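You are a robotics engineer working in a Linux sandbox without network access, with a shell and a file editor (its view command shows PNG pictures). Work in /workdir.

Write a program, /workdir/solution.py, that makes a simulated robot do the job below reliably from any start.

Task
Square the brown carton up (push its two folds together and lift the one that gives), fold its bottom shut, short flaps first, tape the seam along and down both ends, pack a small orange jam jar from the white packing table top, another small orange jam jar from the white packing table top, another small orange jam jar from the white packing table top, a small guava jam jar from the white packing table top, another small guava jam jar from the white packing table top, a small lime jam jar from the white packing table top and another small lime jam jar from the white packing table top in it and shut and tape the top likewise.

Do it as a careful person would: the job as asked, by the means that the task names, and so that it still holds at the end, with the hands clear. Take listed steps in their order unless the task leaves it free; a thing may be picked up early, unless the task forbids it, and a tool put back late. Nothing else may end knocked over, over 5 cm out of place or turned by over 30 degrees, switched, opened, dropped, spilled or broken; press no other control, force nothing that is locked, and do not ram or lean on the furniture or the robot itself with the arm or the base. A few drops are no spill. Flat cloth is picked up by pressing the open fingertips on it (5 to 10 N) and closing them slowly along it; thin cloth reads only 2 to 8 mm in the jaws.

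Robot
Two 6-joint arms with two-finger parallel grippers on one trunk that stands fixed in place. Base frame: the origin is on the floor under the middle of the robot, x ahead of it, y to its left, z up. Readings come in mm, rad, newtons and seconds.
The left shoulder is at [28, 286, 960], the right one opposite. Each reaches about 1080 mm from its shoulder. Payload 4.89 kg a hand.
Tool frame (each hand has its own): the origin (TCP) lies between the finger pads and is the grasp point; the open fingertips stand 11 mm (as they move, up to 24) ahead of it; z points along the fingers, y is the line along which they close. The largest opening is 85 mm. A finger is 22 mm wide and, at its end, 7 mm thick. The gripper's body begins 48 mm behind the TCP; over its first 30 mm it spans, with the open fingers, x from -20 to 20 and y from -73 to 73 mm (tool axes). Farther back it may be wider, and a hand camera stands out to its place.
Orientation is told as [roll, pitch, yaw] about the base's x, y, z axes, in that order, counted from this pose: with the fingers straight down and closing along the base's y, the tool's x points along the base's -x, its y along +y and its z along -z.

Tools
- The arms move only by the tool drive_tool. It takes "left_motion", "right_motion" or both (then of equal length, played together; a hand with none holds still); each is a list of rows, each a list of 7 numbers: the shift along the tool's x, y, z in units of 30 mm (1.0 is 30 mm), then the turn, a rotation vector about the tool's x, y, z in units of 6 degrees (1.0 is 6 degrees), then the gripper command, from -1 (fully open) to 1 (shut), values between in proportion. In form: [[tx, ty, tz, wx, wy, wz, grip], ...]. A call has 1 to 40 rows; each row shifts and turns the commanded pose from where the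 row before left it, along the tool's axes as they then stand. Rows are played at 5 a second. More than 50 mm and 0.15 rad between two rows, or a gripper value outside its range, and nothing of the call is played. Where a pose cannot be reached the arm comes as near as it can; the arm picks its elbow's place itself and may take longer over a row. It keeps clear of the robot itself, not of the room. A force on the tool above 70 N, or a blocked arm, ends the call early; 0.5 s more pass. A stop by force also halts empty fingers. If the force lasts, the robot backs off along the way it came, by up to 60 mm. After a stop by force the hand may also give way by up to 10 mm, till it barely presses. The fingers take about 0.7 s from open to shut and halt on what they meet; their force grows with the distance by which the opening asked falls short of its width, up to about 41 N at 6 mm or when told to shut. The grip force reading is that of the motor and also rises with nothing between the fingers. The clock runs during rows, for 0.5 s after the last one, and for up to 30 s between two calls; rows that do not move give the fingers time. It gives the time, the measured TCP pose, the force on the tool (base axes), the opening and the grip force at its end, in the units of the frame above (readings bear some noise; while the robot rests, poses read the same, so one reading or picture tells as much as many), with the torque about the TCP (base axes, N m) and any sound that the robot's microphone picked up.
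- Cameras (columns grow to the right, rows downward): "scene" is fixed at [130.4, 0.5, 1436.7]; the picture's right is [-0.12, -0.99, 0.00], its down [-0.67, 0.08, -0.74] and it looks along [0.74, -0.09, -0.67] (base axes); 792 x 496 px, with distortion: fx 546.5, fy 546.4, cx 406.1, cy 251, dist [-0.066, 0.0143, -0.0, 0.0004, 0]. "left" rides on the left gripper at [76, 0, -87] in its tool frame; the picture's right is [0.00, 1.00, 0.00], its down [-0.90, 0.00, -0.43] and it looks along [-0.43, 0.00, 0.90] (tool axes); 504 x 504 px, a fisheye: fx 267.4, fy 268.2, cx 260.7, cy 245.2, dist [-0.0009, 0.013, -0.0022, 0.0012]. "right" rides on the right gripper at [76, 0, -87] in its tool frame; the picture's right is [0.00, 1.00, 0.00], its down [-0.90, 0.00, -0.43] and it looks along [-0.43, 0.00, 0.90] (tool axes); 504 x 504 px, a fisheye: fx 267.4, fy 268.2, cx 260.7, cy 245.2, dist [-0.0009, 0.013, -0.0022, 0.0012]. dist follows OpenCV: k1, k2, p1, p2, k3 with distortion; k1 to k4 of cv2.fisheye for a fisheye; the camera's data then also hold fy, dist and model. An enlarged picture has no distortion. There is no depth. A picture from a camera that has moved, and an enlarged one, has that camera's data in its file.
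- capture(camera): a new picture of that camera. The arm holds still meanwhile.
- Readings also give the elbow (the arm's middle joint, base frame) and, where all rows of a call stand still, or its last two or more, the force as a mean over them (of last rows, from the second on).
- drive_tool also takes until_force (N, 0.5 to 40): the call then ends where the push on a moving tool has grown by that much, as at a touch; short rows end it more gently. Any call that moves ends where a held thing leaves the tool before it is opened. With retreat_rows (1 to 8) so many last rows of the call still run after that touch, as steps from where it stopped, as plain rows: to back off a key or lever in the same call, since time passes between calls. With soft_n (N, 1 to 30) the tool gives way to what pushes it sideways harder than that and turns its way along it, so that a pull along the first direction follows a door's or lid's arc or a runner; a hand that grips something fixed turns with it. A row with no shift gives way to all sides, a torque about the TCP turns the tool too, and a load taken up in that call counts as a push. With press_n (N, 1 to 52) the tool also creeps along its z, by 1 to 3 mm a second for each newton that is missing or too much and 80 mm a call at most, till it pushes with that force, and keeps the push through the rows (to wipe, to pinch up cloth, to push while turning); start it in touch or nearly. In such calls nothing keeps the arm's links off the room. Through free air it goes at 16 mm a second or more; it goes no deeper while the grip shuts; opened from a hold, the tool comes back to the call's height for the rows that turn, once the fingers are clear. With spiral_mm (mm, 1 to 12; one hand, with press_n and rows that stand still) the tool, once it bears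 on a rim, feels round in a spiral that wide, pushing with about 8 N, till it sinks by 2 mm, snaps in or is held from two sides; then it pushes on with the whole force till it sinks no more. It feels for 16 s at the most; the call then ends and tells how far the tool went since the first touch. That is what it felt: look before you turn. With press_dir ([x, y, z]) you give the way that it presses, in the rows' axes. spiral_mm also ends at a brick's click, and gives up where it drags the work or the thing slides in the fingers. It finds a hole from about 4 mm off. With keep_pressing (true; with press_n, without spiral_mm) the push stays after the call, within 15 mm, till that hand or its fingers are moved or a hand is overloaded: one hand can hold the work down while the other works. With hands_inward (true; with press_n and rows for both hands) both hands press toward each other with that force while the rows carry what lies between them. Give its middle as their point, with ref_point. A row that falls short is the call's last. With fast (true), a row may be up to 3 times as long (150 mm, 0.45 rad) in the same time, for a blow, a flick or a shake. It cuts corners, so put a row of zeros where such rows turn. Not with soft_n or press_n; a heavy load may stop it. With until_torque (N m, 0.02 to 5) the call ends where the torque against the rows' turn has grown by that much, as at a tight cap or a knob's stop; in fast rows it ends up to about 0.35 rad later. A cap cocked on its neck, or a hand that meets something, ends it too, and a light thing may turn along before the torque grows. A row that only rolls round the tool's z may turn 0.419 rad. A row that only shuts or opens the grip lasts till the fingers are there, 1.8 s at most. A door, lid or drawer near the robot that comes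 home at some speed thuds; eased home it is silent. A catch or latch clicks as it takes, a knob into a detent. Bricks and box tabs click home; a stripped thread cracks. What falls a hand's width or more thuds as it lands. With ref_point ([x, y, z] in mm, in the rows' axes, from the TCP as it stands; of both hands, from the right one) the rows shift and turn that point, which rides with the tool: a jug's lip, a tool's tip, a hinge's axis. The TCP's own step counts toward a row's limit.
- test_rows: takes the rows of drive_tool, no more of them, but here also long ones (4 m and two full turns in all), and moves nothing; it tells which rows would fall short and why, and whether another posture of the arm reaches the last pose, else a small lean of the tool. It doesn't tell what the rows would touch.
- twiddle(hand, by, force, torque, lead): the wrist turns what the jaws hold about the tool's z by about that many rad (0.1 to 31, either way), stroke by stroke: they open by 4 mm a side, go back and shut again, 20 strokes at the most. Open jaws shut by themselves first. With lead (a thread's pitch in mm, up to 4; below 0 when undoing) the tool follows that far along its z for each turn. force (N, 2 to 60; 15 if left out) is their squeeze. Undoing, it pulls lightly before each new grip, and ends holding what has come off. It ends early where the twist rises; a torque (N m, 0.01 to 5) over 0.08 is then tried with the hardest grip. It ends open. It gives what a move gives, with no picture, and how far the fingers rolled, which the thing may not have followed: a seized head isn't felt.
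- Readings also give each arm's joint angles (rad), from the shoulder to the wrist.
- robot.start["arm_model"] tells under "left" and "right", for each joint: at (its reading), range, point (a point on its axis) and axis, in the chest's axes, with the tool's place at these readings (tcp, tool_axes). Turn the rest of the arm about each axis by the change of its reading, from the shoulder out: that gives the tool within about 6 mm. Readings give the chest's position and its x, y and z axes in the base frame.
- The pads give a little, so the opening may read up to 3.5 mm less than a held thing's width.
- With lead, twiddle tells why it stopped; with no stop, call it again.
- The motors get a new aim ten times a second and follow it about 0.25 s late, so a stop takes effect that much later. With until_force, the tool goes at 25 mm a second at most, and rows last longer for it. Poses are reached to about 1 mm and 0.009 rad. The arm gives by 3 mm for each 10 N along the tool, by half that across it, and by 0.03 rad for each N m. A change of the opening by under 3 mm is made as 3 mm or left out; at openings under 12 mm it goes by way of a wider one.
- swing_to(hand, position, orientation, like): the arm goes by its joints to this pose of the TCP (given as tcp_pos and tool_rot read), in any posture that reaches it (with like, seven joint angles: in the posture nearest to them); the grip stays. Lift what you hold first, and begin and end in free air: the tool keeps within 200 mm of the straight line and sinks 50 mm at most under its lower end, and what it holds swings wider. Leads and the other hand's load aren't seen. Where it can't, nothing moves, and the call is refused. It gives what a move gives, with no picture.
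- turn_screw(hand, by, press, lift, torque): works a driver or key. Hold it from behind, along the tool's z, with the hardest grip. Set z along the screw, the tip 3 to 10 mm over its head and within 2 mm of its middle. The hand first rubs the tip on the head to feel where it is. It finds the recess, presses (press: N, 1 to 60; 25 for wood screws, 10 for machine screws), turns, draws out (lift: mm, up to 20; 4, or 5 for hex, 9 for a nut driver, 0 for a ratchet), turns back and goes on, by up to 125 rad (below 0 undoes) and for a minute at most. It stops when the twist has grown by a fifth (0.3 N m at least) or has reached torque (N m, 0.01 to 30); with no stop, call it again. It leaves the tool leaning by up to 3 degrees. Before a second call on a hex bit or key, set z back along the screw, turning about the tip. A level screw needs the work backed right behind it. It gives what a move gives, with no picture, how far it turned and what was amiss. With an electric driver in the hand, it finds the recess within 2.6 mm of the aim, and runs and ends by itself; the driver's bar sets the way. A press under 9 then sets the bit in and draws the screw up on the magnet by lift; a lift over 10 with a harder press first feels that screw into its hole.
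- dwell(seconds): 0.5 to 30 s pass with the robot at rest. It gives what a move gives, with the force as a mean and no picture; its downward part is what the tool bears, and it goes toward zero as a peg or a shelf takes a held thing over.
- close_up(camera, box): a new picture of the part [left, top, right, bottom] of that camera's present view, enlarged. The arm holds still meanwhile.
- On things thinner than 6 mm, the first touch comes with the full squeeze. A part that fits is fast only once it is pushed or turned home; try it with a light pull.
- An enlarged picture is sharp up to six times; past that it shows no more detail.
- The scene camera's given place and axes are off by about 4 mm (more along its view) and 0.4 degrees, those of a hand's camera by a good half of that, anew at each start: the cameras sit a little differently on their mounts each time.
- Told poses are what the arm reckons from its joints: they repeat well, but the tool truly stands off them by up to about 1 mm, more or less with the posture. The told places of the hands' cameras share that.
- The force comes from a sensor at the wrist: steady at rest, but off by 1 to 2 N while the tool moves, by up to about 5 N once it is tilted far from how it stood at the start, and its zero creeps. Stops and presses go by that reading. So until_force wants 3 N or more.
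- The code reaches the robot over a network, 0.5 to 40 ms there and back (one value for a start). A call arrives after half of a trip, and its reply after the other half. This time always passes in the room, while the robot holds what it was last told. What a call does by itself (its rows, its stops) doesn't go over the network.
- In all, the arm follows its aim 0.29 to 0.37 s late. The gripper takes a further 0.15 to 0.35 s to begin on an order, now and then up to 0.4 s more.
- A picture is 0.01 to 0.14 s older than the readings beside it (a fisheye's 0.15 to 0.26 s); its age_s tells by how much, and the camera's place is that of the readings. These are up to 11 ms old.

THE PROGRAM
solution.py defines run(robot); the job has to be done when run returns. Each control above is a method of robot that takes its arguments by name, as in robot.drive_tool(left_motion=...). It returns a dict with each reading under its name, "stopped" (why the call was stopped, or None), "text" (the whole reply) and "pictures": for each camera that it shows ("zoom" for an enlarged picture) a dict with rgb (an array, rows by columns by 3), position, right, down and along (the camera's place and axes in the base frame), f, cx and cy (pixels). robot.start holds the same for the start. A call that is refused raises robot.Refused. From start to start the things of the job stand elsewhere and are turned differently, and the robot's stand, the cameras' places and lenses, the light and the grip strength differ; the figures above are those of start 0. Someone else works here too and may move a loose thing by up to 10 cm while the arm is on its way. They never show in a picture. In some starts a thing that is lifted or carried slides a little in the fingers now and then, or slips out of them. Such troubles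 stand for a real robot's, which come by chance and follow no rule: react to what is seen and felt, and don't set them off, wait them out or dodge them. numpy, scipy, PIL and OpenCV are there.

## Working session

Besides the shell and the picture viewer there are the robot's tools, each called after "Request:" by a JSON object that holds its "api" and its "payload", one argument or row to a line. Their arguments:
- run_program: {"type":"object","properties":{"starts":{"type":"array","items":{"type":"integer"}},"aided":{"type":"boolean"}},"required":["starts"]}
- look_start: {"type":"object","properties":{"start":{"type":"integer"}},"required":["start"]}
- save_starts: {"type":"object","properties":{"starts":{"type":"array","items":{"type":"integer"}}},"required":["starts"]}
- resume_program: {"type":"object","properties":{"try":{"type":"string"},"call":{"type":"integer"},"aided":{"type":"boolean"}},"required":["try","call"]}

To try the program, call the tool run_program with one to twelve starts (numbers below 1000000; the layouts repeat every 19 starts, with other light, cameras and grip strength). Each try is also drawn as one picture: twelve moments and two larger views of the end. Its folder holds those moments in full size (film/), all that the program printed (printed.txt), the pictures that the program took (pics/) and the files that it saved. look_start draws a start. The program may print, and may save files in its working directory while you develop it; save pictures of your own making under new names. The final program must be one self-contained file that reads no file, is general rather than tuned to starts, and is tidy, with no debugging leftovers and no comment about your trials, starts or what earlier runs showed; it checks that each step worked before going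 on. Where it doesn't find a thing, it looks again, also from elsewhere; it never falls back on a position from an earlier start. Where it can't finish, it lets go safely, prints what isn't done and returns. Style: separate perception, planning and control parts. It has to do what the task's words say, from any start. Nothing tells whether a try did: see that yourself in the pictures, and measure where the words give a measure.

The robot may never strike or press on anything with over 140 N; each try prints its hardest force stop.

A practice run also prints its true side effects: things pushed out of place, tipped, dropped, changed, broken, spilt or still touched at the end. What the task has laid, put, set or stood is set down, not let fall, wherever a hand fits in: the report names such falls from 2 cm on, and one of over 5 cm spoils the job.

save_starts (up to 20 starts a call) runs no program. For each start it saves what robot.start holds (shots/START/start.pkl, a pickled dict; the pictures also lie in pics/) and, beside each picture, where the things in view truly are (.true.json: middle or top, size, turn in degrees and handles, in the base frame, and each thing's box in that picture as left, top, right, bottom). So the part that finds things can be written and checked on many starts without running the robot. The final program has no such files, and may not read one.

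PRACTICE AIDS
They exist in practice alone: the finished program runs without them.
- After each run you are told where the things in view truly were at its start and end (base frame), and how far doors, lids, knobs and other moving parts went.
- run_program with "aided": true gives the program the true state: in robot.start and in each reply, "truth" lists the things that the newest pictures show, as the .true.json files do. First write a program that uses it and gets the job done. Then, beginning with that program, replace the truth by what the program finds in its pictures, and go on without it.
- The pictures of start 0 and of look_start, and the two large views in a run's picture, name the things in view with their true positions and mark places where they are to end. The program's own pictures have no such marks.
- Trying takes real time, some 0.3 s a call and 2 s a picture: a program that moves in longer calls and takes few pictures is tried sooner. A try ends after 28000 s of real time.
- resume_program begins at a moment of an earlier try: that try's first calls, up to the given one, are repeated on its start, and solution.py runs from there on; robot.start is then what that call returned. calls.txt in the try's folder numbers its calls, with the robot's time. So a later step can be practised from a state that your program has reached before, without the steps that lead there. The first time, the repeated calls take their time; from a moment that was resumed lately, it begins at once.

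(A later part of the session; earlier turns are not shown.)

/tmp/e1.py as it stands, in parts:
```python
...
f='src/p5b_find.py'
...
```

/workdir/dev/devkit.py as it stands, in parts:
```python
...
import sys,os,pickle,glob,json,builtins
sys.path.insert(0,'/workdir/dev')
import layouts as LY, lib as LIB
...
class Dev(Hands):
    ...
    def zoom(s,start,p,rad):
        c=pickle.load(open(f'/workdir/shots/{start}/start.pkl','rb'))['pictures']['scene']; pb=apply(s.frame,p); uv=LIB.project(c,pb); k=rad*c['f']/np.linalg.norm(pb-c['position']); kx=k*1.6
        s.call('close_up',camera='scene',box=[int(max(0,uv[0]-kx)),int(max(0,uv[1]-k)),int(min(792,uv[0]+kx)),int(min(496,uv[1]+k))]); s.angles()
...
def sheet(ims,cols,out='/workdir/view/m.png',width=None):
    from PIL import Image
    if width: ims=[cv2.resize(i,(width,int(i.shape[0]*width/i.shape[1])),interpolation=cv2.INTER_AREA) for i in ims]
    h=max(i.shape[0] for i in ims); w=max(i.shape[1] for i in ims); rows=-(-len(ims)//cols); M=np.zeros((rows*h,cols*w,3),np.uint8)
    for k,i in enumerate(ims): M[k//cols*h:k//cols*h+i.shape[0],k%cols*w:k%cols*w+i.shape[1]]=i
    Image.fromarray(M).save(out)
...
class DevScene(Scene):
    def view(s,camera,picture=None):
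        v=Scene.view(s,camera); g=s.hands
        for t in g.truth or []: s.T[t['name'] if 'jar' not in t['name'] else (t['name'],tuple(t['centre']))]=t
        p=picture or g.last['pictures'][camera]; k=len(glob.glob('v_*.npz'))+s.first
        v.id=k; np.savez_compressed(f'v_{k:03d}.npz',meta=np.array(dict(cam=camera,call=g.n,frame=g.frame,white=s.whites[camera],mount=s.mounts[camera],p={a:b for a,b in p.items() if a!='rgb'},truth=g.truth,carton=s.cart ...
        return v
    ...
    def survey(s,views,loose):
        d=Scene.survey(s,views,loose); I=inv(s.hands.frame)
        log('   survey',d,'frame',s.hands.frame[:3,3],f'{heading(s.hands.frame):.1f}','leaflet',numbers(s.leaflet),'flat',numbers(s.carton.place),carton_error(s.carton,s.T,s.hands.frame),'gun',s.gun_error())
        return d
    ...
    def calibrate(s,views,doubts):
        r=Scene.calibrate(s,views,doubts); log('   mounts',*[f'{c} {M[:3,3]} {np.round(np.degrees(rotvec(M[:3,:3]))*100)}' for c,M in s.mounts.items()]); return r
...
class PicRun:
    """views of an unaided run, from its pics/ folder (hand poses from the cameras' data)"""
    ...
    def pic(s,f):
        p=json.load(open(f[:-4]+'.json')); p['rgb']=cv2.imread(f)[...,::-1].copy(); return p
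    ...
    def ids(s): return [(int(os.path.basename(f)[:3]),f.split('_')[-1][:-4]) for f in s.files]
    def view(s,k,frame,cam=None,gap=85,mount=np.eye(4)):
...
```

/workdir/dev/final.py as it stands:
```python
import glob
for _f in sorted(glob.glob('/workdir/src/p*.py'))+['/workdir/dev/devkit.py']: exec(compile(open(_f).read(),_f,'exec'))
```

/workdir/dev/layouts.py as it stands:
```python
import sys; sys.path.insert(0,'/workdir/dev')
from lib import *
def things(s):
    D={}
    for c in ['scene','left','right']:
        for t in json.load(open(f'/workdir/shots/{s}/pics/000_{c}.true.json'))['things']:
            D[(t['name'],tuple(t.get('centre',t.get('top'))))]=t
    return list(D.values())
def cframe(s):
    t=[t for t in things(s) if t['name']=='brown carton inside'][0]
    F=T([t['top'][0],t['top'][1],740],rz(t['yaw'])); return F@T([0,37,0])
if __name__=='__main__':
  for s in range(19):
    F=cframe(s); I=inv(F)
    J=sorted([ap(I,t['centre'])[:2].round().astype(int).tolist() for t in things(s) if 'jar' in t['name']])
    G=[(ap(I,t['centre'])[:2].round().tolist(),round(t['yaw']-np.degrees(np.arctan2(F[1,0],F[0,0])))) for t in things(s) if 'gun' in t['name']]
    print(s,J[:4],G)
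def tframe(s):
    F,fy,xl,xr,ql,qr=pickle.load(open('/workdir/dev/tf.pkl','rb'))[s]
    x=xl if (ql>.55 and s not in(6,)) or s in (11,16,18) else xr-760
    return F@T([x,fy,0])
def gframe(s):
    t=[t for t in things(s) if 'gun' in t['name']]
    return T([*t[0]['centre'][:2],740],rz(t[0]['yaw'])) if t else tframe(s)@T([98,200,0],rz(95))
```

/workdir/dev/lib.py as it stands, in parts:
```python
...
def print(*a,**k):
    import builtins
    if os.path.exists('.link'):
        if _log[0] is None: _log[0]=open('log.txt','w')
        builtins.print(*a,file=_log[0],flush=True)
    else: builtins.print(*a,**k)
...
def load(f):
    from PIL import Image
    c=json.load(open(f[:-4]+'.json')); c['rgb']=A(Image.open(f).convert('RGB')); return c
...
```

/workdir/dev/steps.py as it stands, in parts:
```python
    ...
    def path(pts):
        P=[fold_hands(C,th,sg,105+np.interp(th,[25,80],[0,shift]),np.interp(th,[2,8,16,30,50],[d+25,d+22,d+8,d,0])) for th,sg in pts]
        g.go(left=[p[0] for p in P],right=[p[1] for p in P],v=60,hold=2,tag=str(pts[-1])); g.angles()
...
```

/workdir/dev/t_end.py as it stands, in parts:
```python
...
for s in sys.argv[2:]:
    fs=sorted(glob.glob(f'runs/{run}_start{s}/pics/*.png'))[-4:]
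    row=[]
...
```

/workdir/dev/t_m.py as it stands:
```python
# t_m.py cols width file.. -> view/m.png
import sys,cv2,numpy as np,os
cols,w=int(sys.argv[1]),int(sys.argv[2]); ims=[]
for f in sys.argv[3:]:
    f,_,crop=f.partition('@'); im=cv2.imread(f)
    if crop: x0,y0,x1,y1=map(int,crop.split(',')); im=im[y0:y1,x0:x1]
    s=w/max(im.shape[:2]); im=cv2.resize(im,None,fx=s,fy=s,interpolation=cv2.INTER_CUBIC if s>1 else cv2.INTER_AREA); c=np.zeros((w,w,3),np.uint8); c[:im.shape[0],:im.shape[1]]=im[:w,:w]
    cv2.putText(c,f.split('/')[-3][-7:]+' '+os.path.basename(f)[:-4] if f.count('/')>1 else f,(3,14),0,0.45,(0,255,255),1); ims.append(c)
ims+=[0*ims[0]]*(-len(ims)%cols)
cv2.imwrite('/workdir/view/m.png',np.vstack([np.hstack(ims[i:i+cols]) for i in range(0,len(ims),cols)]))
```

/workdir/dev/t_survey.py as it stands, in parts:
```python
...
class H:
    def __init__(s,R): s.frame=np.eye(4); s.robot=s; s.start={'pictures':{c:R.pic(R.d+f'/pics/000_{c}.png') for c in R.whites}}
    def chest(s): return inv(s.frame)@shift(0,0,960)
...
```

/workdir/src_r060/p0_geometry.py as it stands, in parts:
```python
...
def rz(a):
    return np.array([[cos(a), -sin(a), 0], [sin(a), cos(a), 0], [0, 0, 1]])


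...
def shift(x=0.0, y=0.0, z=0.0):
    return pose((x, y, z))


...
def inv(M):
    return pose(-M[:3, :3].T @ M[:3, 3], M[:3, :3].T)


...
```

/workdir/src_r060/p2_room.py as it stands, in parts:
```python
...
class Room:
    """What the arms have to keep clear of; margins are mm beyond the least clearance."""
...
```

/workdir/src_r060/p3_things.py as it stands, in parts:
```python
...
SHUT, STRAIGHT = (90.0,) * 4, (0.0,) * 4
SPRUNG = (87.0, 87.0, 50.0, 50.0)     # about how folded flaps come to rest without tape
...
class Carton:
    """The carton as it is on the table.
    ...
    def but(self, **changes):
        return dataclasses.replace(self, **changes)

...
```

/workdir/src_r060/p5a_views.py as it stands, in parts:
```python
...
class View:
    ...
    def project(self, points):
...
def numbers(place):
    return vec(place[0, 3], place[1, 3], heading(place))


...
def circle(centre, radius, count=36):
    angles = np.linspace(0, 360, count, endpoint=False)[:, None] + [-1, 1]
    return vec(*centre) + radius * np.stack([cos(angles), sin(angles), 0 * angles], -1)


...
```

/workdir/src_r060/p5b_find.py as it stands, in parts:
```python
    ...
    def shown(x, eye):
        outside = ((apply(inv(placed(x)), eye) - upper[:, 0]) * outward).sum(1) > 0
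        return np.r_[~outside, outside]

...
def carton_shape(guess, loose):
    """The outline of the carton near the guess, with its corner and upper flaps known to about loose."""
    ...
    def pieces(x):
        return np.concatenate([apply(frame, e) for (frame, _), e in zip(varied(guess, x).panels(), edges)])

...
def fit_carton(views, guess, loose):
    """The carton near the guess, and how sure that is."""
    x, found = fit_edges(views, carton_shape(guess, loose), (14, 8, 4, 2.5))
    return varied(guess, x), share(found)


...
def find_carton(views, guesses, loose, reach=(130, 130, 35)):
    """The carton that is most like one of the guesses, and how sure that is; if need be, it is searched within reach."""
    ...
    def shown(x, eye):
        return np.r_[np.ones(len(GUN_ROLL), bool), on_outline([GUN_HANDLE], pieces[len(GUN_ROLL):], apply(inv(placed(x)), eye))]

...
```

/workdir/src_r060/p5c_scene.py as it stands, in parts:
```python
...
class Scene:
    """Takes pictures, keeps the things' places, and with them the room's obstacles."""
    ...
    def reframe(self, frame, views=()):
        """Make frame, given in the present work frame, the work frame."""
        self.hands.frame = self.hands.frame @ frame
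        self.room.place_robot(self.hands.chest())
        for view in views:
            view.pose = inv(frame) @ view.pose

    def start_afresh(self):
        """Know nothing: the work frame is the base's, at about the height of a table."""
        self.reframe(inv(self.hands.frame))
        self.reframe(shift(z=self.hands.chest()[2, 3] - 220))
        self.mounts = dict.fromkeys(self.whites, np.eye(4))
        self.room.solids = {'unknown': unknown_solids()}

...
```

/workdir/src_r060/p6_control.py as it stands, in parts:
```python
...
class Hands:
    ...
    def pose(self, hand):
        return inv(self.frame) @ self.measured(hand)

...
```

```bash
cd /workdir; export OMP_NUM_THREADS=1 OPENBLAS_NUM_THREADS=1; cat > dev/replay.py <<'E'
# frame and mounts of an unaided run, by replaying its survey (cached)
import sys,time,os,pickle; sys.path.insert(0,'/workdir/dev')
from final import *
class H:
    def __init__(s,R): s.frame=np.eye(4); s.robot=s; s.start={'pictures':{c:R.pic(R.d+f'/pics/000_{c}.png') for c in R.whites}}
    def chest(s): return inv(s.frame)@shift(0,0,960)
def replay(run):
    R=PicRun(run); f=f'/tmp/replay_{os.path.basename(R.d)}.pkl'
    if not os.path.exists(f):
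        h=H(R); room=Room(h.chest()); sc=Scene(h,room); ids=R.ids(); ids=[i for i in ids if i[0]<3][-3:]+[i for i in ids if i[0]>=3 and i[1]!='scene']
        def take(n):
            out=[R.view(k,h.frame,c,mount=sc.mounts[c]) for k,c in ids[:n]]; del ids[:n]; return out
        sc.start_afresh(); V=take(5)
        sc.reframe(inv(h.frame)@LY.tframe(R.start%19),V); sc.survey(V,20)
        for _ in range(2): V+=take(2); sc.survey(V,20)
        sc.reframe(shift(z=740-h.frame[2,3]),V); V=sc.calibrate(V,sc.survey(V,.01)); sc.survey(V,.01)
        pickle.dump((h.frame,sc.mounts,sc.leaflet,sc.gun,sc.jars),open(f,'wb'))
    R.frame,R.mounts,R.leaflet,R.gun,R.jars=pickle.load(open(f,'rb'))
    R.v=lambda k: (lambda c: R.view(k,R.frame,c,mount=R.mounts[c]))(dict(R.ids())[k])
    return R
def overlay(v,c,col=(0,255,0)):
    im=np.clip(v.rgb*1.2,0,255).astype(np.uint8).copy(); sh=carton_shape(c,(1,)*5); P=sh.pieces(sh.start); on=sh.shown(sh.start,v.place)
    for p,o in zip(v.project(P.mean(1)),on):
        if o: cv2.circle(im,tuple(np.rint(p).astype(int).tolist()),1,col,-1)
    return im
E
cat > /tmp/a.py <<'E'
import sys; sys.path.insert(0,'/workdir/dev')
from replay import *
R=replay('060_start79'); 
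V=[R.v(613),R.v(614)]
c,q=find_carton(V,[Carton(inv(R.frame)@pose((579,159,740),rz(a)),lower=SHUT,upper=SHUT) for a in (50,230)],(1,1,1,4,4)); print(numbers(c.place),c.corner,c.upper,q)
c=c.but(upper=SHUT,corner=90); ims=[]
for ks in ((500,501),(557,558),(613,614)):
    V=[R.v(k) for k in ks]
    for up in (SHUT,SPRUNG):
        d,q=fit_carton(V,c.but(upper=up),(1,1,1,4,4)); print(ks,numbers(d.place),round(d.corner,1),np.round(d.upper),round(q,2))
        if ks[0]==500: ims+=[overlay(v,d)[:330,80:420] for v in V]
sheet(ims,4)
E
rm -f view/m.png; time python /tmp/a.py; grep -n "def sheet" -A8 dev/devkit.py
```

```text
[312.8 110.2  95.8] 89.37843453747334 (np.float64(90.0), np.float64(90.0), np.float64(87.4910176022312), np.float64(88.4292016567244)) 0.7412587412587412
(500, 501) [313.1 110.2  95.8] 89.4 [90. 90. 88. 88.] 0.68
(500, 501) [311.3 109.7  95.5] 89.8 [87. 87. 48. 52.] 0.71
(557, 558) [313.  110.1  95.9] 89.3 [90. 90. 87. 88.] 0.7
(557, 558) [310.8 109.6  95.6] 89.7 [87. 87. 53. 52.] 0.66
(613, 614) [312.8 110.2  95.9] 89.4 [90. 90. 87. 88.] 0.73
(613, 614) [311.3 109.8  95.6] 89.8 [87. 87. 48. 52.] 0.79
76:def sheet(ims,cols,out='/workdir/view/m.png',width=None):
77-    from PIL import Image
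78-    if width: ims=[cv2.resize(i,(width,int(i.shape[0]*width/i.shape[1])),interpolation=cv2.INTER_AREA) for i in ims]
79-    h=max(i.shape[0] for i in ims); w=max(i.shape[1] for i in ims); rows=-(-len(ims)//cols); M=np.zeros((rows*h,cols*w,3),np.uint8)
80-    for k,i in enumerate(ims): M[k//cols*h:k//cols*h+i.shape[0],k%cols*w:k%cols*w+i.shape[1]]=i
81-    Image.fromarray(M).save(out)
82-# ---- full-job development: logs errors against the truth, saves views and step states
83-import time as _time
84-class DevScene(Scene):
real	0m52.630s
user	0m49.516s
sys	0m1.374s
```

```bash
cd /workdir; export OMP_NUM_THREADS=1 OPENBLAS_NUM_THREADS=1; grep -l -E "flaps do not stay|tape does not run" runs/0[45]*/log.txt runs/0[56]*/printed.txt 2>/dev/null; grep -h -E "^(RETRY|FAULT)" runs/05[4-9]*/log.txt | sort | uniq -c | sort -rn | head -30; sed -n 82,230p dev/devkit.py
```

```text
runs/050_start5/log.txt
runs/054_start35/log.txt
runs/054_start41/log.txt
runs/055_start51/log.txt
runs/058_start70/log.txt
runs/057_start70/printed.txt
runs/060_start79/printed.txt
     11 RETRY there is no room to fold the right flap ['close:205', 'fold:237', 'begin:76', 'choose:30']
      6 FAULT gun
      4 RETRY the tape does not run from end to end ['close:213']
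      4 RETRY the left hand has lost what it held ['stand:179', 'drop:79']
      4 RETRY the left hand has lost what it held ['close:197', 'take_gun:253', 'drop:79']
      4 RETRY the carton is not found as it should be ['close:195', 'fold:228', 'observe:117']
      4 RETRY the arms do not reach to stand the carton ['stand:175', 'approach:125', 'begin:90']
      4 RETRY no orange jar could be taken ['pack:368', 'take_jar:410']
      4 FAULT wall
      4 FAULT site
      4 FAULT flap
      3 RETRY there is no room to fold the right flap ['close:195', 'fold:225', 'begin:76', 'choose:30']
      2 RETRY the tape does not run from end to end ['close:209']
      2 RETRY the right hand has lost what it held ['pack:368', 'take_jar:406', 'pick:421', 'drop:79']
      2 RETRY injected ['close:210']
      2 FAULT lie
      2 FAULT hold
      1 RETRY there is no room to tape ['close:210', 'lay_tape:312', 'begin:76', 'choose:30']
      1 RETRY there is no room to tape ['close:198', 'lay_tape:291', 'begin:76', 'choose:30']
      1 RETRY the tape does not run from end to end ['close:221']
      1 RETRY the carton is not found as it should be ['close:205', 'fold:240', 'observe:118']
# ---- full-job development: logs errors against the truth, saves views and step states
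import time as _time
class DevScene(Scene):
    def view(s,camera,picture=None):
        v=Scene.view(s,camera); g=s.hands
        for t in g.truth or []: s.T[t['name'] if 'jar' not in t['name'] else (t['name'],tuple(t['centre']))]=t
        p=picture or g.last['pictures'][camera]; k=len(glob.glob('v_*.npz'))+s.first
        v.id=k; np.savez_compressed(f'v_{k:03d}.npz',meta=np.array(dict(cam=camera,call=g.n,frame=g.frame,white=s.whites[camera],mount=s.mounts[camera],p={a:b for a,b in p.items() if a!='rgb'},truth=g.truth,carton=s.carton and dataclasses.asdict(s.carton),gun=s.gun,jars=s.jars,leaflet=s.leaflet,tools={h:g.pose(h) for h in HANDS}),object),rgb=p['rgb'],hidden=v.kinds==HIDDEN)
        return v
    def see_carton(s,views,guesses,loose,least):
        c,sure=find_carton(views,guesses,loose); expected=guesses[0]
        if sure>=least: s.update(carton=c)
        pickle.dump((dataclasses.asdict(expected),loose,[v.id for v in views],s.T),open(f'c_{views[-1].id:03d}.pkl','wb'))
        log(f'   carton v{views[-1].id} q{sure:.2f}',numbers(c.place),'moved',numbers(inv(expected.place)@c.place),f'c{c.corner:.1f}',vec(*c.upper),'|',carton_error(c,s.T,s.hands.frame)); s.T={}
        return sure>=least
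    def see_loose_jar(s,view,near,reach):
        f=Scene.see_loose_jar(s,view,near,reach); log(f'   loose v{view.id}',None if f is None else (f[:3,3],f[:3,2])); return f
    def survey(s,views,loose):
        d=Scene.survey(s,views,loose); I=inv(s.hands.frame)
        log('   survey',d,'frame',s.hands.frame[:3,3],f'{heading(s.hands.frame):.1f}','leaflet',numbers(s.leaflet),'flat',numbers(s.carton.place),carton_error(s.carton,s.T,s.hands.frame),'gun',s.gun_error())
        return d
    def shows_jar(s,view,foot):
        J=find_jars(view,foot[:2]-16,foot[:2]+16,foot[2]); log(f'   lid v{view.id}',[(k,p-foot) for k,p in J]); return bool(J)
    def calibrate(s,views,doubts):
        r=Scene.calibrate(s,views,doubts); log('   mounts',*[f'{c} {M[:3,3]} {np.round(np.degrees(rotvec(M[:3,:3]))*100)}' for c,M in s.mounts.items()]); return r
    def carton_stayed(s,views):
        c,sure=fit_carton(views,s.carton,(1,2,2,2,2)); r=Scene.carton_stayed(s,views); log(f'   stayed v{views[-1].id} {r} q{sure:.2f} d{apart(c.place,s.carton.place):.1f}'); return r
    def find_table(s,views):
        f,sure=find_table(views); log(f'   table q{sure:.2f}',numbers(s.hands.frame@f))
        if sure>=SURE: s.reframe(f,views)
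        return sure>=SURE
    def gun_error(s):
        t=s.T.get('red tape gun'); return t and numbers(inv(pose(t['centre'],rz(t['yaw'])))@s.hands.frame@s.gun)
    def see_gun(s,views,*a):
        r=Scene.see_gun(s,views,*a); log(f'   gun v{views[-1].id}',r,*([] if s.gun is None else [numbers(s.gun),'err',s.gun_error()])); return r
    def see_jars(s,views):
        n=len(s.jars); old=[p for _,p in s.jars]; seen=Scene.see_jars(s,views); J=[(t['name'].split()[1],apply(inv(s.hands.frame),t['centre'])) for t in s.hands.truth or [] if 'jar' in t['name']]+[(t['name'].split()[1],apply(inv(s.hands.frame),t['centre'])) for k,t in s.T.items() if type(k)==tuple]
        e=[min([np.linalg.norm((p-q)[:2]) for kk,q in J if kk==k],default=-1) for k,p in seen]
        if len(s.jars)!=n or max(e,default=0)>4 or len(views)==1 and s.verbose: log(f'   jars v{views[-1].id} {n}->{len(s.jars)} seen',' '.join(f'{k[0]}{x:.0f}' for (k,_),x in zip(seen,e)))
        return seen
def carton_error(c,T,frame):
    W={k:apply(inv(c.middle),apply(inv(frame),T[n]['centre'])) for k,n in dict(f='brown carton',b='brown carton back wall',l='brown carton left wall',r='brown carton right wall').items() if n in T}
    M=[apply(inv(c.middle),f[:3,3]) for f,_ in c.panels()[::3]]; E=[min((m-w for m in M),key=np.linalg.norm) for w in W.values()]
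    A=' '.join(f"{''.join(w[0] for w in n.split()[2:])}={t['now']:.0f}" for n,t in sorted((n,t) for n,t in T.items() if 'now' in t) if min(abs(t['now']),abs(t['now']-90))>1.5)
    return f'err {np.mean(E,0) if E else None} max {max(map(np.linalg.norm,E),default=0):.1f} {A}'
class DevHands(Dev):
    moved=HANDS; faults=[]
    def play(s,plan,*names):
        def fault(k,h,poses):
            s.faults.remove(k); log('FAULT',k); s.move({h:poses},speed=60); s.grip({h:64},3); s.drop(h)
        if names==('lift',) and 'right' in s.held and 'lie' in s.faults: fault('lie','right',[shift(z=15)@s.aim('right'),shift(z=15)@s.aim('right')@turn(ry(-50))])
        if names==('lift',) and 'left' in s.held and 'gun' in s.faults: fault('gun','left',[shift(z=22)@s.aim('left')@turn(rz(12))])
        if names==('turn','set') and 'flap' in s.faults: fault('flap','left',[p['left'] for n,p,_ in plan.strokes if n=='turn'][0][:3])
        return Dev.play(s,plan,*names)
    def call(s,c,**k):
        s.last=Dev.call(s,c,**k)
        if c=='test_rows' and 'short' in s.last['text']: log('   TEST',s.last['text'][:200])
        if c=='drive_tool': s.moved=[h for h in HANDS if h+'_motion' in k]
        return s.last
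    def say(s):
        r=s.reply; extra=[LIB.short(l) for l in r['text'].split('\n') if not l.startswith(('time','chest','left_','right_')) and 'joints allow' not in l]
        I=lambda v:','.join(f'{x:.0f}' for x in v)
        line=f"[{s.n}] {s.tag} "+' '.join(f"{h[0].upper()} {I(s.pose(h)[:3,3])} f{I(s.force(h))} g{s.gap(h):.0f}" for h in HANDS if h in s.moved or np.linalg.norm(s.force(h))>7)+' '+' '.join(extra); s.tag=''
        log(line)
class DevJob(Job):
    def __init__(s,robot,resume=None,faults=''):
        Job.__init__(s,DevHands(robot)); s.faults=s.hands.faults=faults.split(','); s.done=0; s.states={}; s.holder=None
        s.scene.__class__=DevScene; s.scene.T={}; s.scene.first=0; s.scene.verbose=True
        choose=s.mover.choose
        def logged(plans,what,busy=False):
            p=choose(plans,what,busy); log('   plan',what,why(s.room,p)); return p
        s.mover.choose=logged
        if resume:
            H=pickle.load(open(rundir(resume[0])+'/steps.pkl','rb')); s.states={k:v for k,v in H.items() if k<=resume[1]}; st=H[resume[1]]; g=s.hands
            g.n=resume[1]; g.command,g.opening,g.frame=st['hands']; s.room.place_robot(g.chest()); s.scene.whites=st['whites']; s.scene.mounts=st.get('mounts',s.scene.mounts); s.done=st['done']-('more' not in st and st['done']>=5); s.scene.first=st['first']
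            s.scene.update(**{**st['things'],'carton':Carton(**st['things']['carton'])}); s.site=s.scene.carton.place; s.__dict__.update(st.get('more',{}))
    def report(s,e):
        import traceback
        log('RETRY',str(e)[:110],[f'{f.name}:{f.lineno}' for f in traceback.extract_tb(e.__traceback__)[1:] if 'src' in f.filename][:4]); s.scene.view('scene')
    def misplace(s,fault,name,step):
        if fault not in s.faults: return step(s)
        s.faults.remove(fault); real=getattr(s.layout,name); got=[]
        def off(*a): p,m=real(*a); got.append(p); return shift(-45,15)@p@turn(rz(8)),m
        setattr(s.layout,name,off)
        try: step(s)
        finally: setattr(s.layout,name,real)
        s.site=got[0]; log('FAULT',fault)
    def stand(s): s.misplace('site','bottom_place',Job.stand)
    def turn_over(s): s.misplace('site2','top_place',Job.turn_over)
    def close(s):
        if 'wall' in s.faults:
            s.faults.remove('wall'); s.gun_home=s.scene.gun; c=s.scene.carton.place; s.find_gun()
            s.drag_gun(c@pose((20,OUTSIDE[1]+42.5+5,0))); log('FAULT wall')
        return Job.close(s)
    def lay_tape(s,*a):
        if 'hold' in s.faults: s.faults.remove('hold'); log('FAULT hold'); raise Trouble('injected')
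        r=Job.lay_tape(s,*a); log('   sounded',r)
        if 'strip' in s.faults: s.faults.remove('strip'); return False
        return r
    def measure_gun(s):
        g=s.grip; r=Job.measure_gun(s); d=inv(g)@s.grip; log('   gun in hand',r,d[:3,3],np.degrees(rotvec(d[:3,:3]))); return r
    def save(s):
        g,c=s.hands,s.scene
        s.states[g.n]=dict(hands=(dict(g.command),dict(g.opening),g.frame),whites=c.whites,mounts=c.mounts,done=s.done,first=c.first+len(glob.glob('v_*.npz')),more=dict(gun_home=s.gun_home,site=s.site),things=dict(leaflet=c.leaflet,gun=c.gun,jars=list(c.jars),carton=dataclasses.asdict(c.carton)))
        pickle.dump(s.states,open('steps.pkl','wb'))
    def go(s,until=99):
        import traceback
        try:
            for name,step in s.steps()[s.done:until]:
                log(f'== {s.done} {name} @call {s.hands.n} t={s.hands.reply["time"]:.0f}'); s.persist(step); s.done+=1; s.save()
            log(f'== END {s.done} @call {s.hands.n}')
        except Trouble as e: log('TROUBLE',str(e)[:150],[f'{f.name}:{f.lineno}' for f in traceback.extract_tb(e.__traceback__)[1:] if 'src' in f.filename]); s.scene.view('scene')
        except Exception: log('CRASH',traceback.format_exc()[-900:])
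        s.hands.end()
def load_view(run,k,frame=None):
    Z=np.load(rundir(run)+f'/v_{k:03d}.npz',allow_pickle=True); m=Z['meta'].item()
    v=View(m['cam'],{**m['p'],'rgb':Z['rgb']},m['frame'] if frame is None else frame,m['white']).changed(mount=m.get('mount',np.eye(4))); v.kinds[Z['hidden']]=HIDDEN; v.meta=m; v.id=k; return v

def run_views(d,calibrated=True):
    """all views of a run folder in its last frame, with its last mounts"""
    H=pickle.load(open(d+'/steps.pkl','rb')); st=H[max(H)]; V=[]
    for f in sorted(glob.glob(d+'/v_*.npz')):
        Z=np.load(f,allow_pickle=True); m=Z['meta'].item(); v=View(m['cam'],{**m['p'],'rgb':Z['rgb']},st['hands'][2],m['white'])
        if calibrated and 'mounts' in st: v=v.changed(mount=st['mounts'][m['cam']])
        v.kinds[Z['hidden']]=HIDDEN; v.meta=m; v.id=int(f[-7:-4]); V.append(v)
    return V,st
CAPS=['b0','b1','upper','elb','fore','w1','w2','w3','knuck','cam','box','f1','f2','h0','h1','h2']
def where(room,plan,name,place=None):
    out=[]; names=[plan.strokes[0][0]]+[n for n,p,_ in plan.strokes[1:] for _ in range(max(map(len,p.values())))]
    for h,P in plan.frames.items():
        A=room.arms[h]; q,b=A.joints(P if place is None else place@P); e,r=A.capsules(q,plan.gaps[h],plan.held.get(h,())); r=r+room.padding(r)
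        pts=e[:,:,:1]+room.ALONG*(e[:,:,1:]-e[:,:,:1])
        for i,s in enumerate(room.solids[name]):
            d=(s.distance(pts).min(-1)-r)[:,4:]; k=np.unravel_index(d.argmin(),d.shape); out.append((d.min(),f'{h[0]} {name}{i} {names[k[0]]}:{k[0]} {CAPS[k[1]+4]} {d.min():.0f}'))
    return min(out)[1]

_fj,_st,_fl=find_jar_in_hand,shows_tape,fit_lid
def find_jar_in_hand(view,tool,grip):
    g,q=_fj(view,tool,grip); d=inv(grip)@g; log(f'   jar in hand v{getattr(view,"id",0)} q{q:.2f}',d[:3,3],np.degrees(rotvec(d[:3,:3]))); return g,q
def shows_tape(views,top):
    r=_st(views,top); log(f'   tape v{views[-1].id}',r,' '.join('-' if np.isnan(c) else f'{c*100:.0f}' for c in tape_contrast(views,top))); return r

def room_of(run,k):
    m=load_view(run,k).meta; room=Room(inv(m['frame'])@shift(0,0,960)); sc=Scene.__new__(Scene); sc.room=room
    sc.update(leaflet=m['leaflet'],gun=m['gun'],jars=m['jars'],carton=Carton(**m['carton'])); return room,sc,m
def pair_why(room,plan,q,place=None):
    (h,)=plan.gaps; A=room.arms; P=plan.frames[h]; a,ra=A[h].capsules(A[h].joints(P if place is None else place@P)[0],plan.gaps[h],plan.held.get(h,())); b,rb=A[OTHER[h]].capsules(q[None],85)
    d=segment_gap(a[:,:,None,0],a[:,:,None,1],b[:,None,:,0],b[:,None,:,1])-(ra+room.padding(ra))[:,None]-rb-room.padding(rb); k=np.unravel_index(d.argmin(),d.shape)
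    return f'{d.min():.0f}@{k[0]}:{CAPS[k[1]]}/{CAPS[k[2]]}'
```

```bash
cd /workdir; export OMP_NUM_THREADS=1 OPENBLAS_NUM_THREADS=1; cat > /tmp/pre.py <<'E'
import sys; sys.path.insert(0,'/workdir/dev')
from replay import *
for s in sys.argv[1:]: replay(s)
E
(python /tmp/pre.py 060_start76 060_start77 060_start78 060_start80 060_start81 060_start82 > /tmp/pre1.txt 2>&1 &) ; (python /tmp/pre.py 060_start83 060_start84 060_start85 060_start86 060_start87 > /tmp/pre2.txt 2>&1 &); rm -f view/m.png; P=runs/060_start80/pics; python dev/t_m.py 4 370 $P/271_right.png $P/282_right.png $P/289_right.png $P/291_left.png $P/292_right.png $P/294_right.png $P/304_right.png $P/417_right.png
```

```text
(no output)
```

View /workdir/view/m.png

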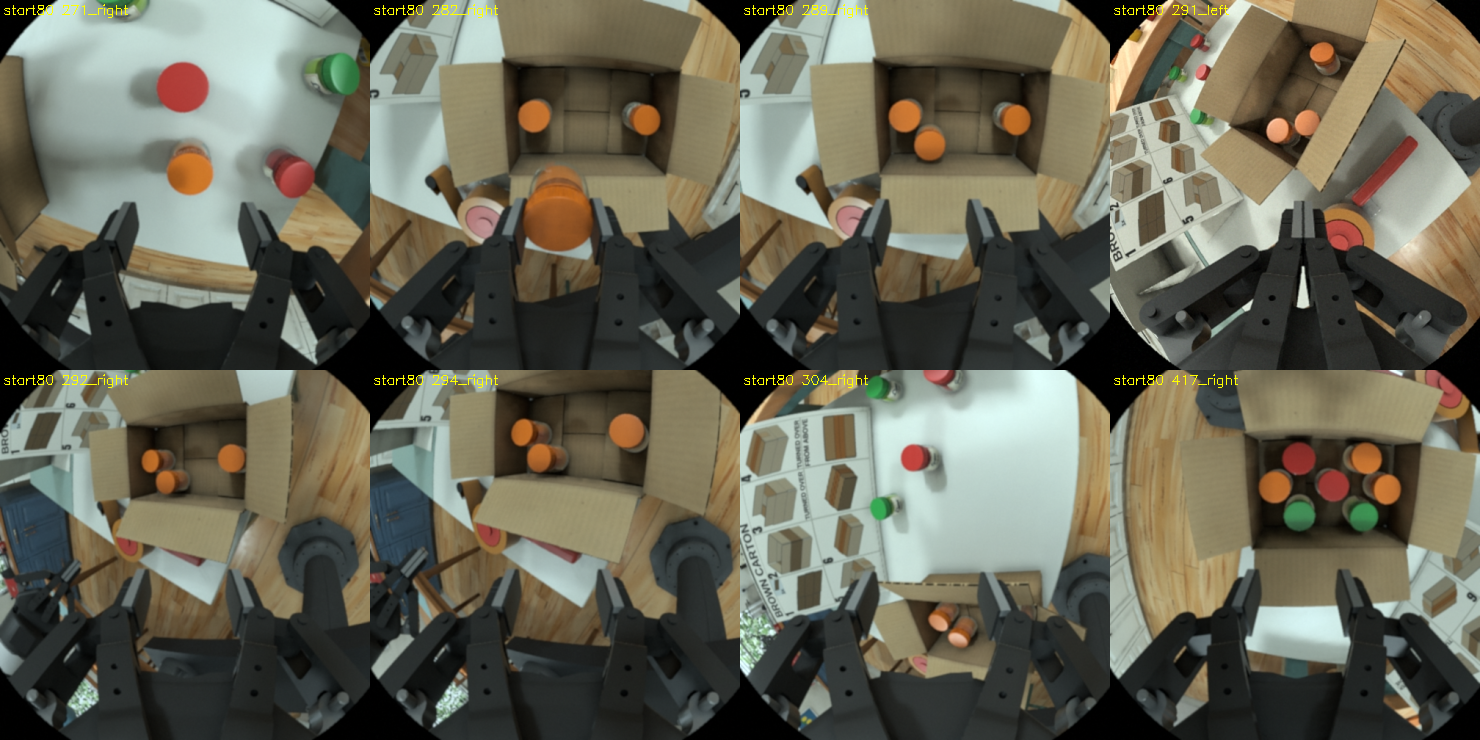

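```bash
cd /workdir; cat > dev/t_packed.py <<'E'
# t_packed.py RUN starts... : per unaided try, the packed carton, the taped bottom and both ends of the taped top
import sys,glob,cv2,numpy as np
run=sys.argv[1]; rows=[]
def tile(f,s,box=(20,320,102,402)):
    im=cv2.imread(f)[box[0]:box[1],box[2]:box[3]]; im=np.clip(im*1.25,0,255).astype(np.uint8); im=cv2.resize(im,(166,166),interpolation=cv2.INTER_AREA)
    cv2.putText(im,f'{s} {f.split("/")[-1][:5]}',(3,14),0,.5,(0,255,255),1); return im
for s in sys.argv[2:]:
    fs=sorted(glob.glob(f'runs/{run}_start{s}/pics/*.png')); sc=[i for i,f in enumerate(fs) if 'scene' in f]
    ids=[int(f.split('/')[-1][:3]) for f in fs]
    # the bottom's tape: the four pictures before the carry's approach, which follows the first long run of left pictures
    runs=[i for i in range(len(fs)-5) if all('left' in f for f in fs[i:i+6])]; k=next(i for i in sc if i>runs[0])
    rows.append(np.hstack([tile(fs[sc[-1]-3],s,(40,300,130,390))]+[tile(f,s) for f in (fs[k-4],fs[k-3])][:2]+[tile(f,s) for f in fs[-2:]][:0]))
while len(rows)%3: rows.append(rows[0]*0)
cv2.imwrite('view/m.png',np.vstack([np.hstack(rows[i:i+3]) for i in range(0,len(rows),3)]))
E
rm -f view/m.png; python dev/t_packed.py 060 76 77 79 80 81 82 83 84 85 86 87
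```

```text
(no output)
```

View /workdir/view/m.png

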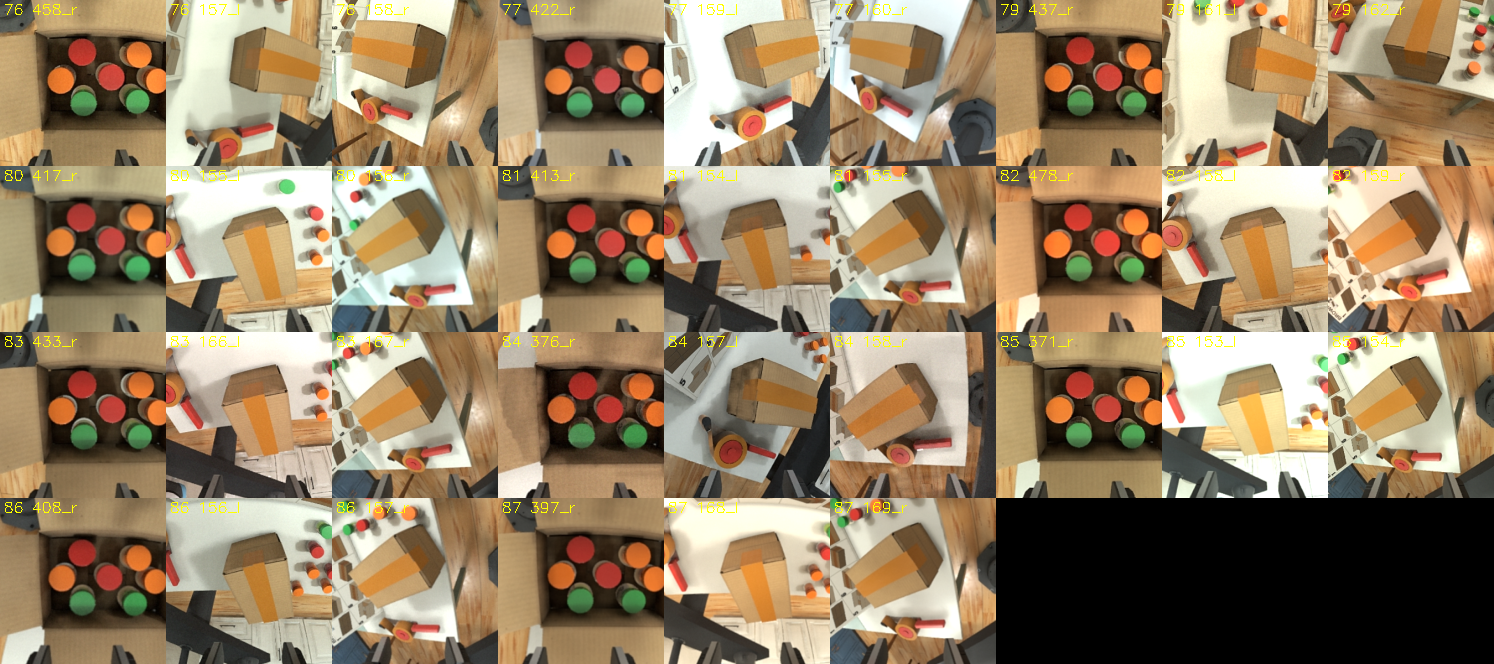

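```bash
cd /workdir; cat go; ./go 4; cat solution.py; cat src/p6_control.py
```

```text
#!/bin/bash
# [F=faults] go until [rundir call]  -> writes the dev stub
if [ -n "$2" ]; then R=",resume=('$2',$3)"; fi
cat > /workdir/solution.py <<P
import sys; sys.path.insert(0,'/workdir/dev')
from final import *
def run(robot): DevJob(robot$R,faults='$F').go($1)
P
import sys; sys.path.insert(0,'/workdir/dev')
from final import *
def run(robot): DevJob(robot,faults='').go(4)


# ----------------------------------------------------------------------------
# Control: rows for the two arms
# ----------------------------------------------------------------------------

class Stopped(Trouble):
    """A motion ended before its last row."""


class Dropped(Trouble):
    """A held thing has left the hand."""


class Hands:
    """Drives both arms; poses are given in the work frame."""

    RATE, LONGEST, WIDEST, MOST_ROWS = 5.0, 48.0, 0.145, 40

    def __init__(self, robot):
        self.robot, self.reply, self.frame = robot, robot.start, np.eye(4)
        self.command = {h: self.measured(h) for h in HANDS}
        self.opening = dict.fromkeys(HANDS, 85.0)
        self.held, self.lost, self.heard = {}, {}, ''          # the shape of what a hand holds; where it lost a thing

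    def measured(self, hand):
        turned = Rotation.from_euler('xyz', self.reply[hand + '_tool_rot']).as_matrix()
        return pose(self.reply[hand + '_tcp_pos'], turned @ DOWN)

    def pose(self, hand):
        return inv(self.frame) @ self.measured(hand)

    def aim(self, hand):
        return inv(self.frame) @ self.command[hand]

    def force(self, hand):
        return self.frame[:3, :3].T @ self.reply[hand + '_contact_force']

    def gap(self, hand):
        return self.reply[hand + '_finger_gap']

    def chest(self):
        return inv(self.frame) @ pose(self.reply['chest position'], np.transpose(self.reply['chest axes']))

    def call(self, control, **arguments):
        try:
            reply = getattr(self.robot, control)(**arguments)
        except self.robot.Refused as refusal:
            raise Stopped(f'a call was refused ({refusal})') from refusal
        if 'left_tcp_pos' in reply:
            self.reply = reply
        self.heard += ' '.join(line for line in reply['text'].splitlines() if line.startswith('heard'))
        return reply

    def settle(self, hands):
        """In free air a hand stands where it was sent; if not, the account of its aim is set right."""
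        for h in hands:
            if np.linalg.norm((self.measured(h) - self.command[h]) * (100, 100, 100, 1)) > 2.5:
                self.command[h] = self.measured(h)

    def grip(self, gaps, rows=1):
        self.opening.update(gaps)
        self.call('drive_tool', **{h + '_motion': [self.row(h, np.eye(4))] * rows for h in gaps})

    def take(self, hand, widths, parts=()):
        """Shut the fingers; tells whether they hold something between these widths."""
        self.grip({hand: 0}, 2)
        if widths[0] < self.gap(hand) < widths[1]:
            self.held[hand] = parts
        return hand in self.held

    def release(self, hand, gap):
        self.held.pop(hand, None)
        self.grip({hand: gap}, 2)

    def drop(self, hand):
        del self.held[hand]
        self.lost[hand] = self.pose(hand)[:3, 3]
        raise Dropped(f'the {hand} hand has lost what it held')

    def row(self, hand, step):
        grip = float(np.clip(1 - 2 * self.opening[hand] / 85, -1, 1))
        return [*map(float, step[:3, 3] / 30), *map(float, np.degrees(rotvec(step[:3, :3])) / 6), grip]

    def length(self, a, b, speed, spin):
        """How many rows the step from pose a to pose b takes."""
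        return max(np.linalg.norm(a[:3, 3] - b[:3, 3]) / min(speed / self.RATE, self.LONGEST),
                   np.linalg.norm(rotvec(a[:3, :3].T @ b[:3, :3])) / min(np.radians(spin) / self.RATE, self.WIDEST))

    def move(self, paths, speed=150.0, spin=40.0, rest=0, guard=None, **options):
        """Go through the waypoints, all hands in step; tells whether a touch that was asked for ended it.

        With guard, nothing is to be touched: a push of so many newtons stops the hands."""
        if guard and self.move(paths, speed, spin, rest, until_force=guard):
            raise Stopped('a hand has met something')
        if guard:
            return False
        paths = {h: np.reshape(p, (-1, 4, 4)) for h, p in paths.items()}
        rows = {h: [self.aim(h)] for h in paths}
        for i in range(max(map(len, paths.values()))):
            steps = {h: (rows[h][-1], p[min(i, len(p) - 1)]) for h, p in paths.items()}
            count = max(1, int(np.ceil(max(self.length(a, b, speed, spin) for a, b in steps.values()) - 1e-6)))
            for h, (a, b) in steps.items():
                rows[h] += [blend(a, b, (j + 1) / count) for j in range(count)]
        return self.drive({h: r + [r[-1]] * rest for h, r in rows.items()}, **options)

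    def follow(self, paths, speed=240.0, spin=42.0):
        """Run along finely sampled paths in as few rows as the pace allows."""
        count = len(next(iter(paths.values())))
        at = np.cumsum([0] + [1e-6 + max(self.length(p[i], p[i + 1], speed, spin) for p in paths.values())
                              for i in range(count - 1)])
        marks = np.interp(np.linspace(0, at[-1], int(at[-1] / 0.97) + 2)[1:], at, np.arange(count))
        index = np.minimum(marks.astype(int), count - 2)
        self.move({h: [blend(p[i], p[i + 1], m - i) for i, m in zip(index, marks)] for h, p in paths.items()}, speed, spin, 2)

    def drive(self, poses, **options):
        count = len(next(iter(poses.values()))) - 1
        for first in range(0, count, self.MOST_ROWS):
            last = min(first + self.MOST_ROWS, count)
            rows = {h + '_motion': [self.row(h, inv(p[i]) @ p[i + 1]) for i in range(first, last)] for h, p in poses.items()}
            reply = self.call('drive_tool', **rows, **options)
            stopped = reply['stopped'] or 'a pose was out of reach' * ('out of reach' in reply['text'])
            touched = 'until_force' in options and 'as was asked' in stopped
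            if stopped:
                self.command = {h: self.measured(h) for h in HANDS}
            for h, p in poses.items():
                if touched or not stopped:
                    self.command[h] = self.frame @ (self.nearest(p[first:last + 1], self.pose(h)) if touched else p[last])
            for h in self.held:
                if self.gap(h) < 1 or f'({h} hand): the held thing left' in stopped:
                    self.drop(h)
            if touched:
                return True
            if 'the held thing left' in stopped:
                done = first + int(re.search(r'row (\d+)', stopped)[1])
                return self.move({h: p[done:] for h, p in poses.items()}, 240, 42, **options)
            if stopped:
                raise Stopped(stopped)
        return False

    @staticmethod
    def nearest(poses, reached):
        """The pose on a path that lies nearest to the one reached."""
        line = [blend(a, b, s) for a, b in zip(poses, poses[1:]) for s in np.linspace(0, 1, 11)]
        return min(line, key=lambda M: np.linalg.norm((M - reached) * (60, 60, 60, 1)))

    def reaches(self, plan):
        """Whether the robot itself finds the plan's poses in reach from here."""
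        count = len(next(iter(plan.frames.values())))
        index = np.unique(np.linspace(0, count - 1, self.MOST_ROWS).round().astype(int))
        rows = {h + '_motion': [self.row(h, inv(a) @ b) for a, b in zip([self.aim(h), *p[index]], p[index])]
                for h, p in plan.frames.items()}
        return 'fall short' not in self.call('test_rows', **rows)['text']

    def play(self, plan, *names):
        """Play a plan's strokes of these names, or all after its start."""
        touched = False
        for name, paths, pace in plan.strokes[1:]:
            if name in names or not names:
                touched = self.move(paths, **pace)
        return touched
```

Request:
{"api": "run_program", "payload": {
  "starts": [78],
  "aided": true
}}

```text
start 78: the program ran to its end; ended at 311 s after 145 calls; force stops 0; side effects: none; picture: runs/061_start78/film.png
truly, at the start (base frame, mm): small orange jam jar middle [714.0, -105.0, 766.0], turned -59.0 degrees; brown carton inside top [528.0, 88.0, 813.0], turned -44.0 degrees; small orange jam jar middle [812.0, -182.0, 766.0], turned -38.0 degrees; small orange jam jar middle [785.0, -59.0, 766.0], turned -37.0 degrees; small guava jam jar middle [817.0, 92.0, 766.0], turned -26.0 degrees; small guava jam jar middle [876.0, -95.0, 766.0], turned -53.0 degrees; small lime jam jar middle [866.0, 13.0, 766.0], turned -40.0 degrees; small lime jam jar middle [931.0, -44.0, 766.0], turned -34.0 degrees; brown carton left top flap middle [582.0, 193.0, 748.0], turned to 0.0 degrees (shut 90.0, open 0.0); brown carton front top flap middle [609.0, 171.0, 742.0], turned to 0.0 degrees (shut 90.0, open 0.0); brown carton right bottom flap middle [627.0, -61.0, 744.0], turned to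 -0.0 degrees (shut 90.0, open 0.0); brown carton left wall middle [529.0, 139.0, 748.0], turned to 2.0 degrees (shut 90.0, open 0.0); brown carton back bottom flap middle [599.0, -40.0, 751.0], turned to 0.0 degrees (shut 90.0, open 0.0); red tape gun middle [457.0, 340.0, 769.0], turned 50.0 degrees; carton leaflet middle [840.0, 295.0, 873.0], turned -46.0 degrees; brown carton left bottom flap middle [477.0, 86.0, 748.0], turned to 0.0 degrees (shut 90.0, open 0.0)
truly, at the end (base frame, mm): brown carton middle [540.0, 99.0, 854.0], turned -111.0 degrees; small orange jam jar middle [714.0, -105.0, 766.0], turned -59.0 degrees; brown carton inside top [608.0, 74.0, 891.0], turned -111.0 degrees; small orange jam jar middle [812.0, -182.0, 766.0], turned -38.0 degrees; small orange jam jar middle [785.0, -59.0, 766.0], turned -37.0 degrees; small guava jam jar middle [817.0, 92.0, 766.0], turned -26.0 degrees; small guava jam jar middle [876.0, -95.0, 766.0], turned -53.0 degrees; small lime jam jar middle [866.0, 13.0, 766.0], turned -40.0 degrees; small lime jam jar middle [931.0, -44.0, 766.0], turned -34.0 degrees; brown carton left bottom flap middle [633.0, 141.0, 893.0], turned to 90.0 degrees (shut 90.0, open 0.0); brown carton right bottom flap middle [583.0, 8.0, 893.0], turned to 90.0 degrees (shut 90.0, open 0.0); brown carton right wall middle [571.0, -25.0, 854.0], turned to 90.8 degrees (shut 90.0, open 0.0); brown carton left wall middle [646.0, 175.0, 854.0], turned to 90.8 degrees (shut 90.0, open 0.0); brown carton back bottom flap middle [642.0, 63.0, 897.0], turned to 90.3 degrees (shut 90.0, open 0.0); brown carton front bottom flap middle [574.0, 87.0, 897.0], turned to 90.3 degrees (shut 90.0, open 0.0); brown carton back wall middle [676.0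, 51.0, 854.0], turned to 89.2 degrees (shut 90.0, open 0.0)
truly, parts that move: brown carton left top flap turns from 90 (shut) to 0 (open) degrees: 0 at the start, 0 to 0 on the way, 0 at the end; brown carton front top flap turns from 90 (shut) to 0 (open) degrees: 0 at the start, 0 to 0 on the way, 0 at the end; brown carton right bottom flap turns from 90 (shut) to 0 (open) degrees: -0 at the start, -0 to 102.9 on the way, 90 at the end; brown carton left wall turns from 90 (shut) to 0 (open) degrees: 2 at the start, 2 to 135 on the way, 90.8 at the end; brown carton back bottom flap turns from 90 (shut) to 0 (open) degrees: 0 at the start, 0 to 90.3 on the way, 90.3 at the end; brown carton left bottom flap turns from 90 (shut) to 0 (open) degrees: 0 at the start, -2.4 to 103.1 on the way, 90 at the end; brown carton back top flap turns from 90 (shut) to 0 (open) degrees: 0 at the start, 0 to 0 on the way, 0 at the end; brown carton right wall turns from 90 (shut) to 0 (open) degrees: 2 at the start, 2 to 135 on the way, 90.8 at the end
```

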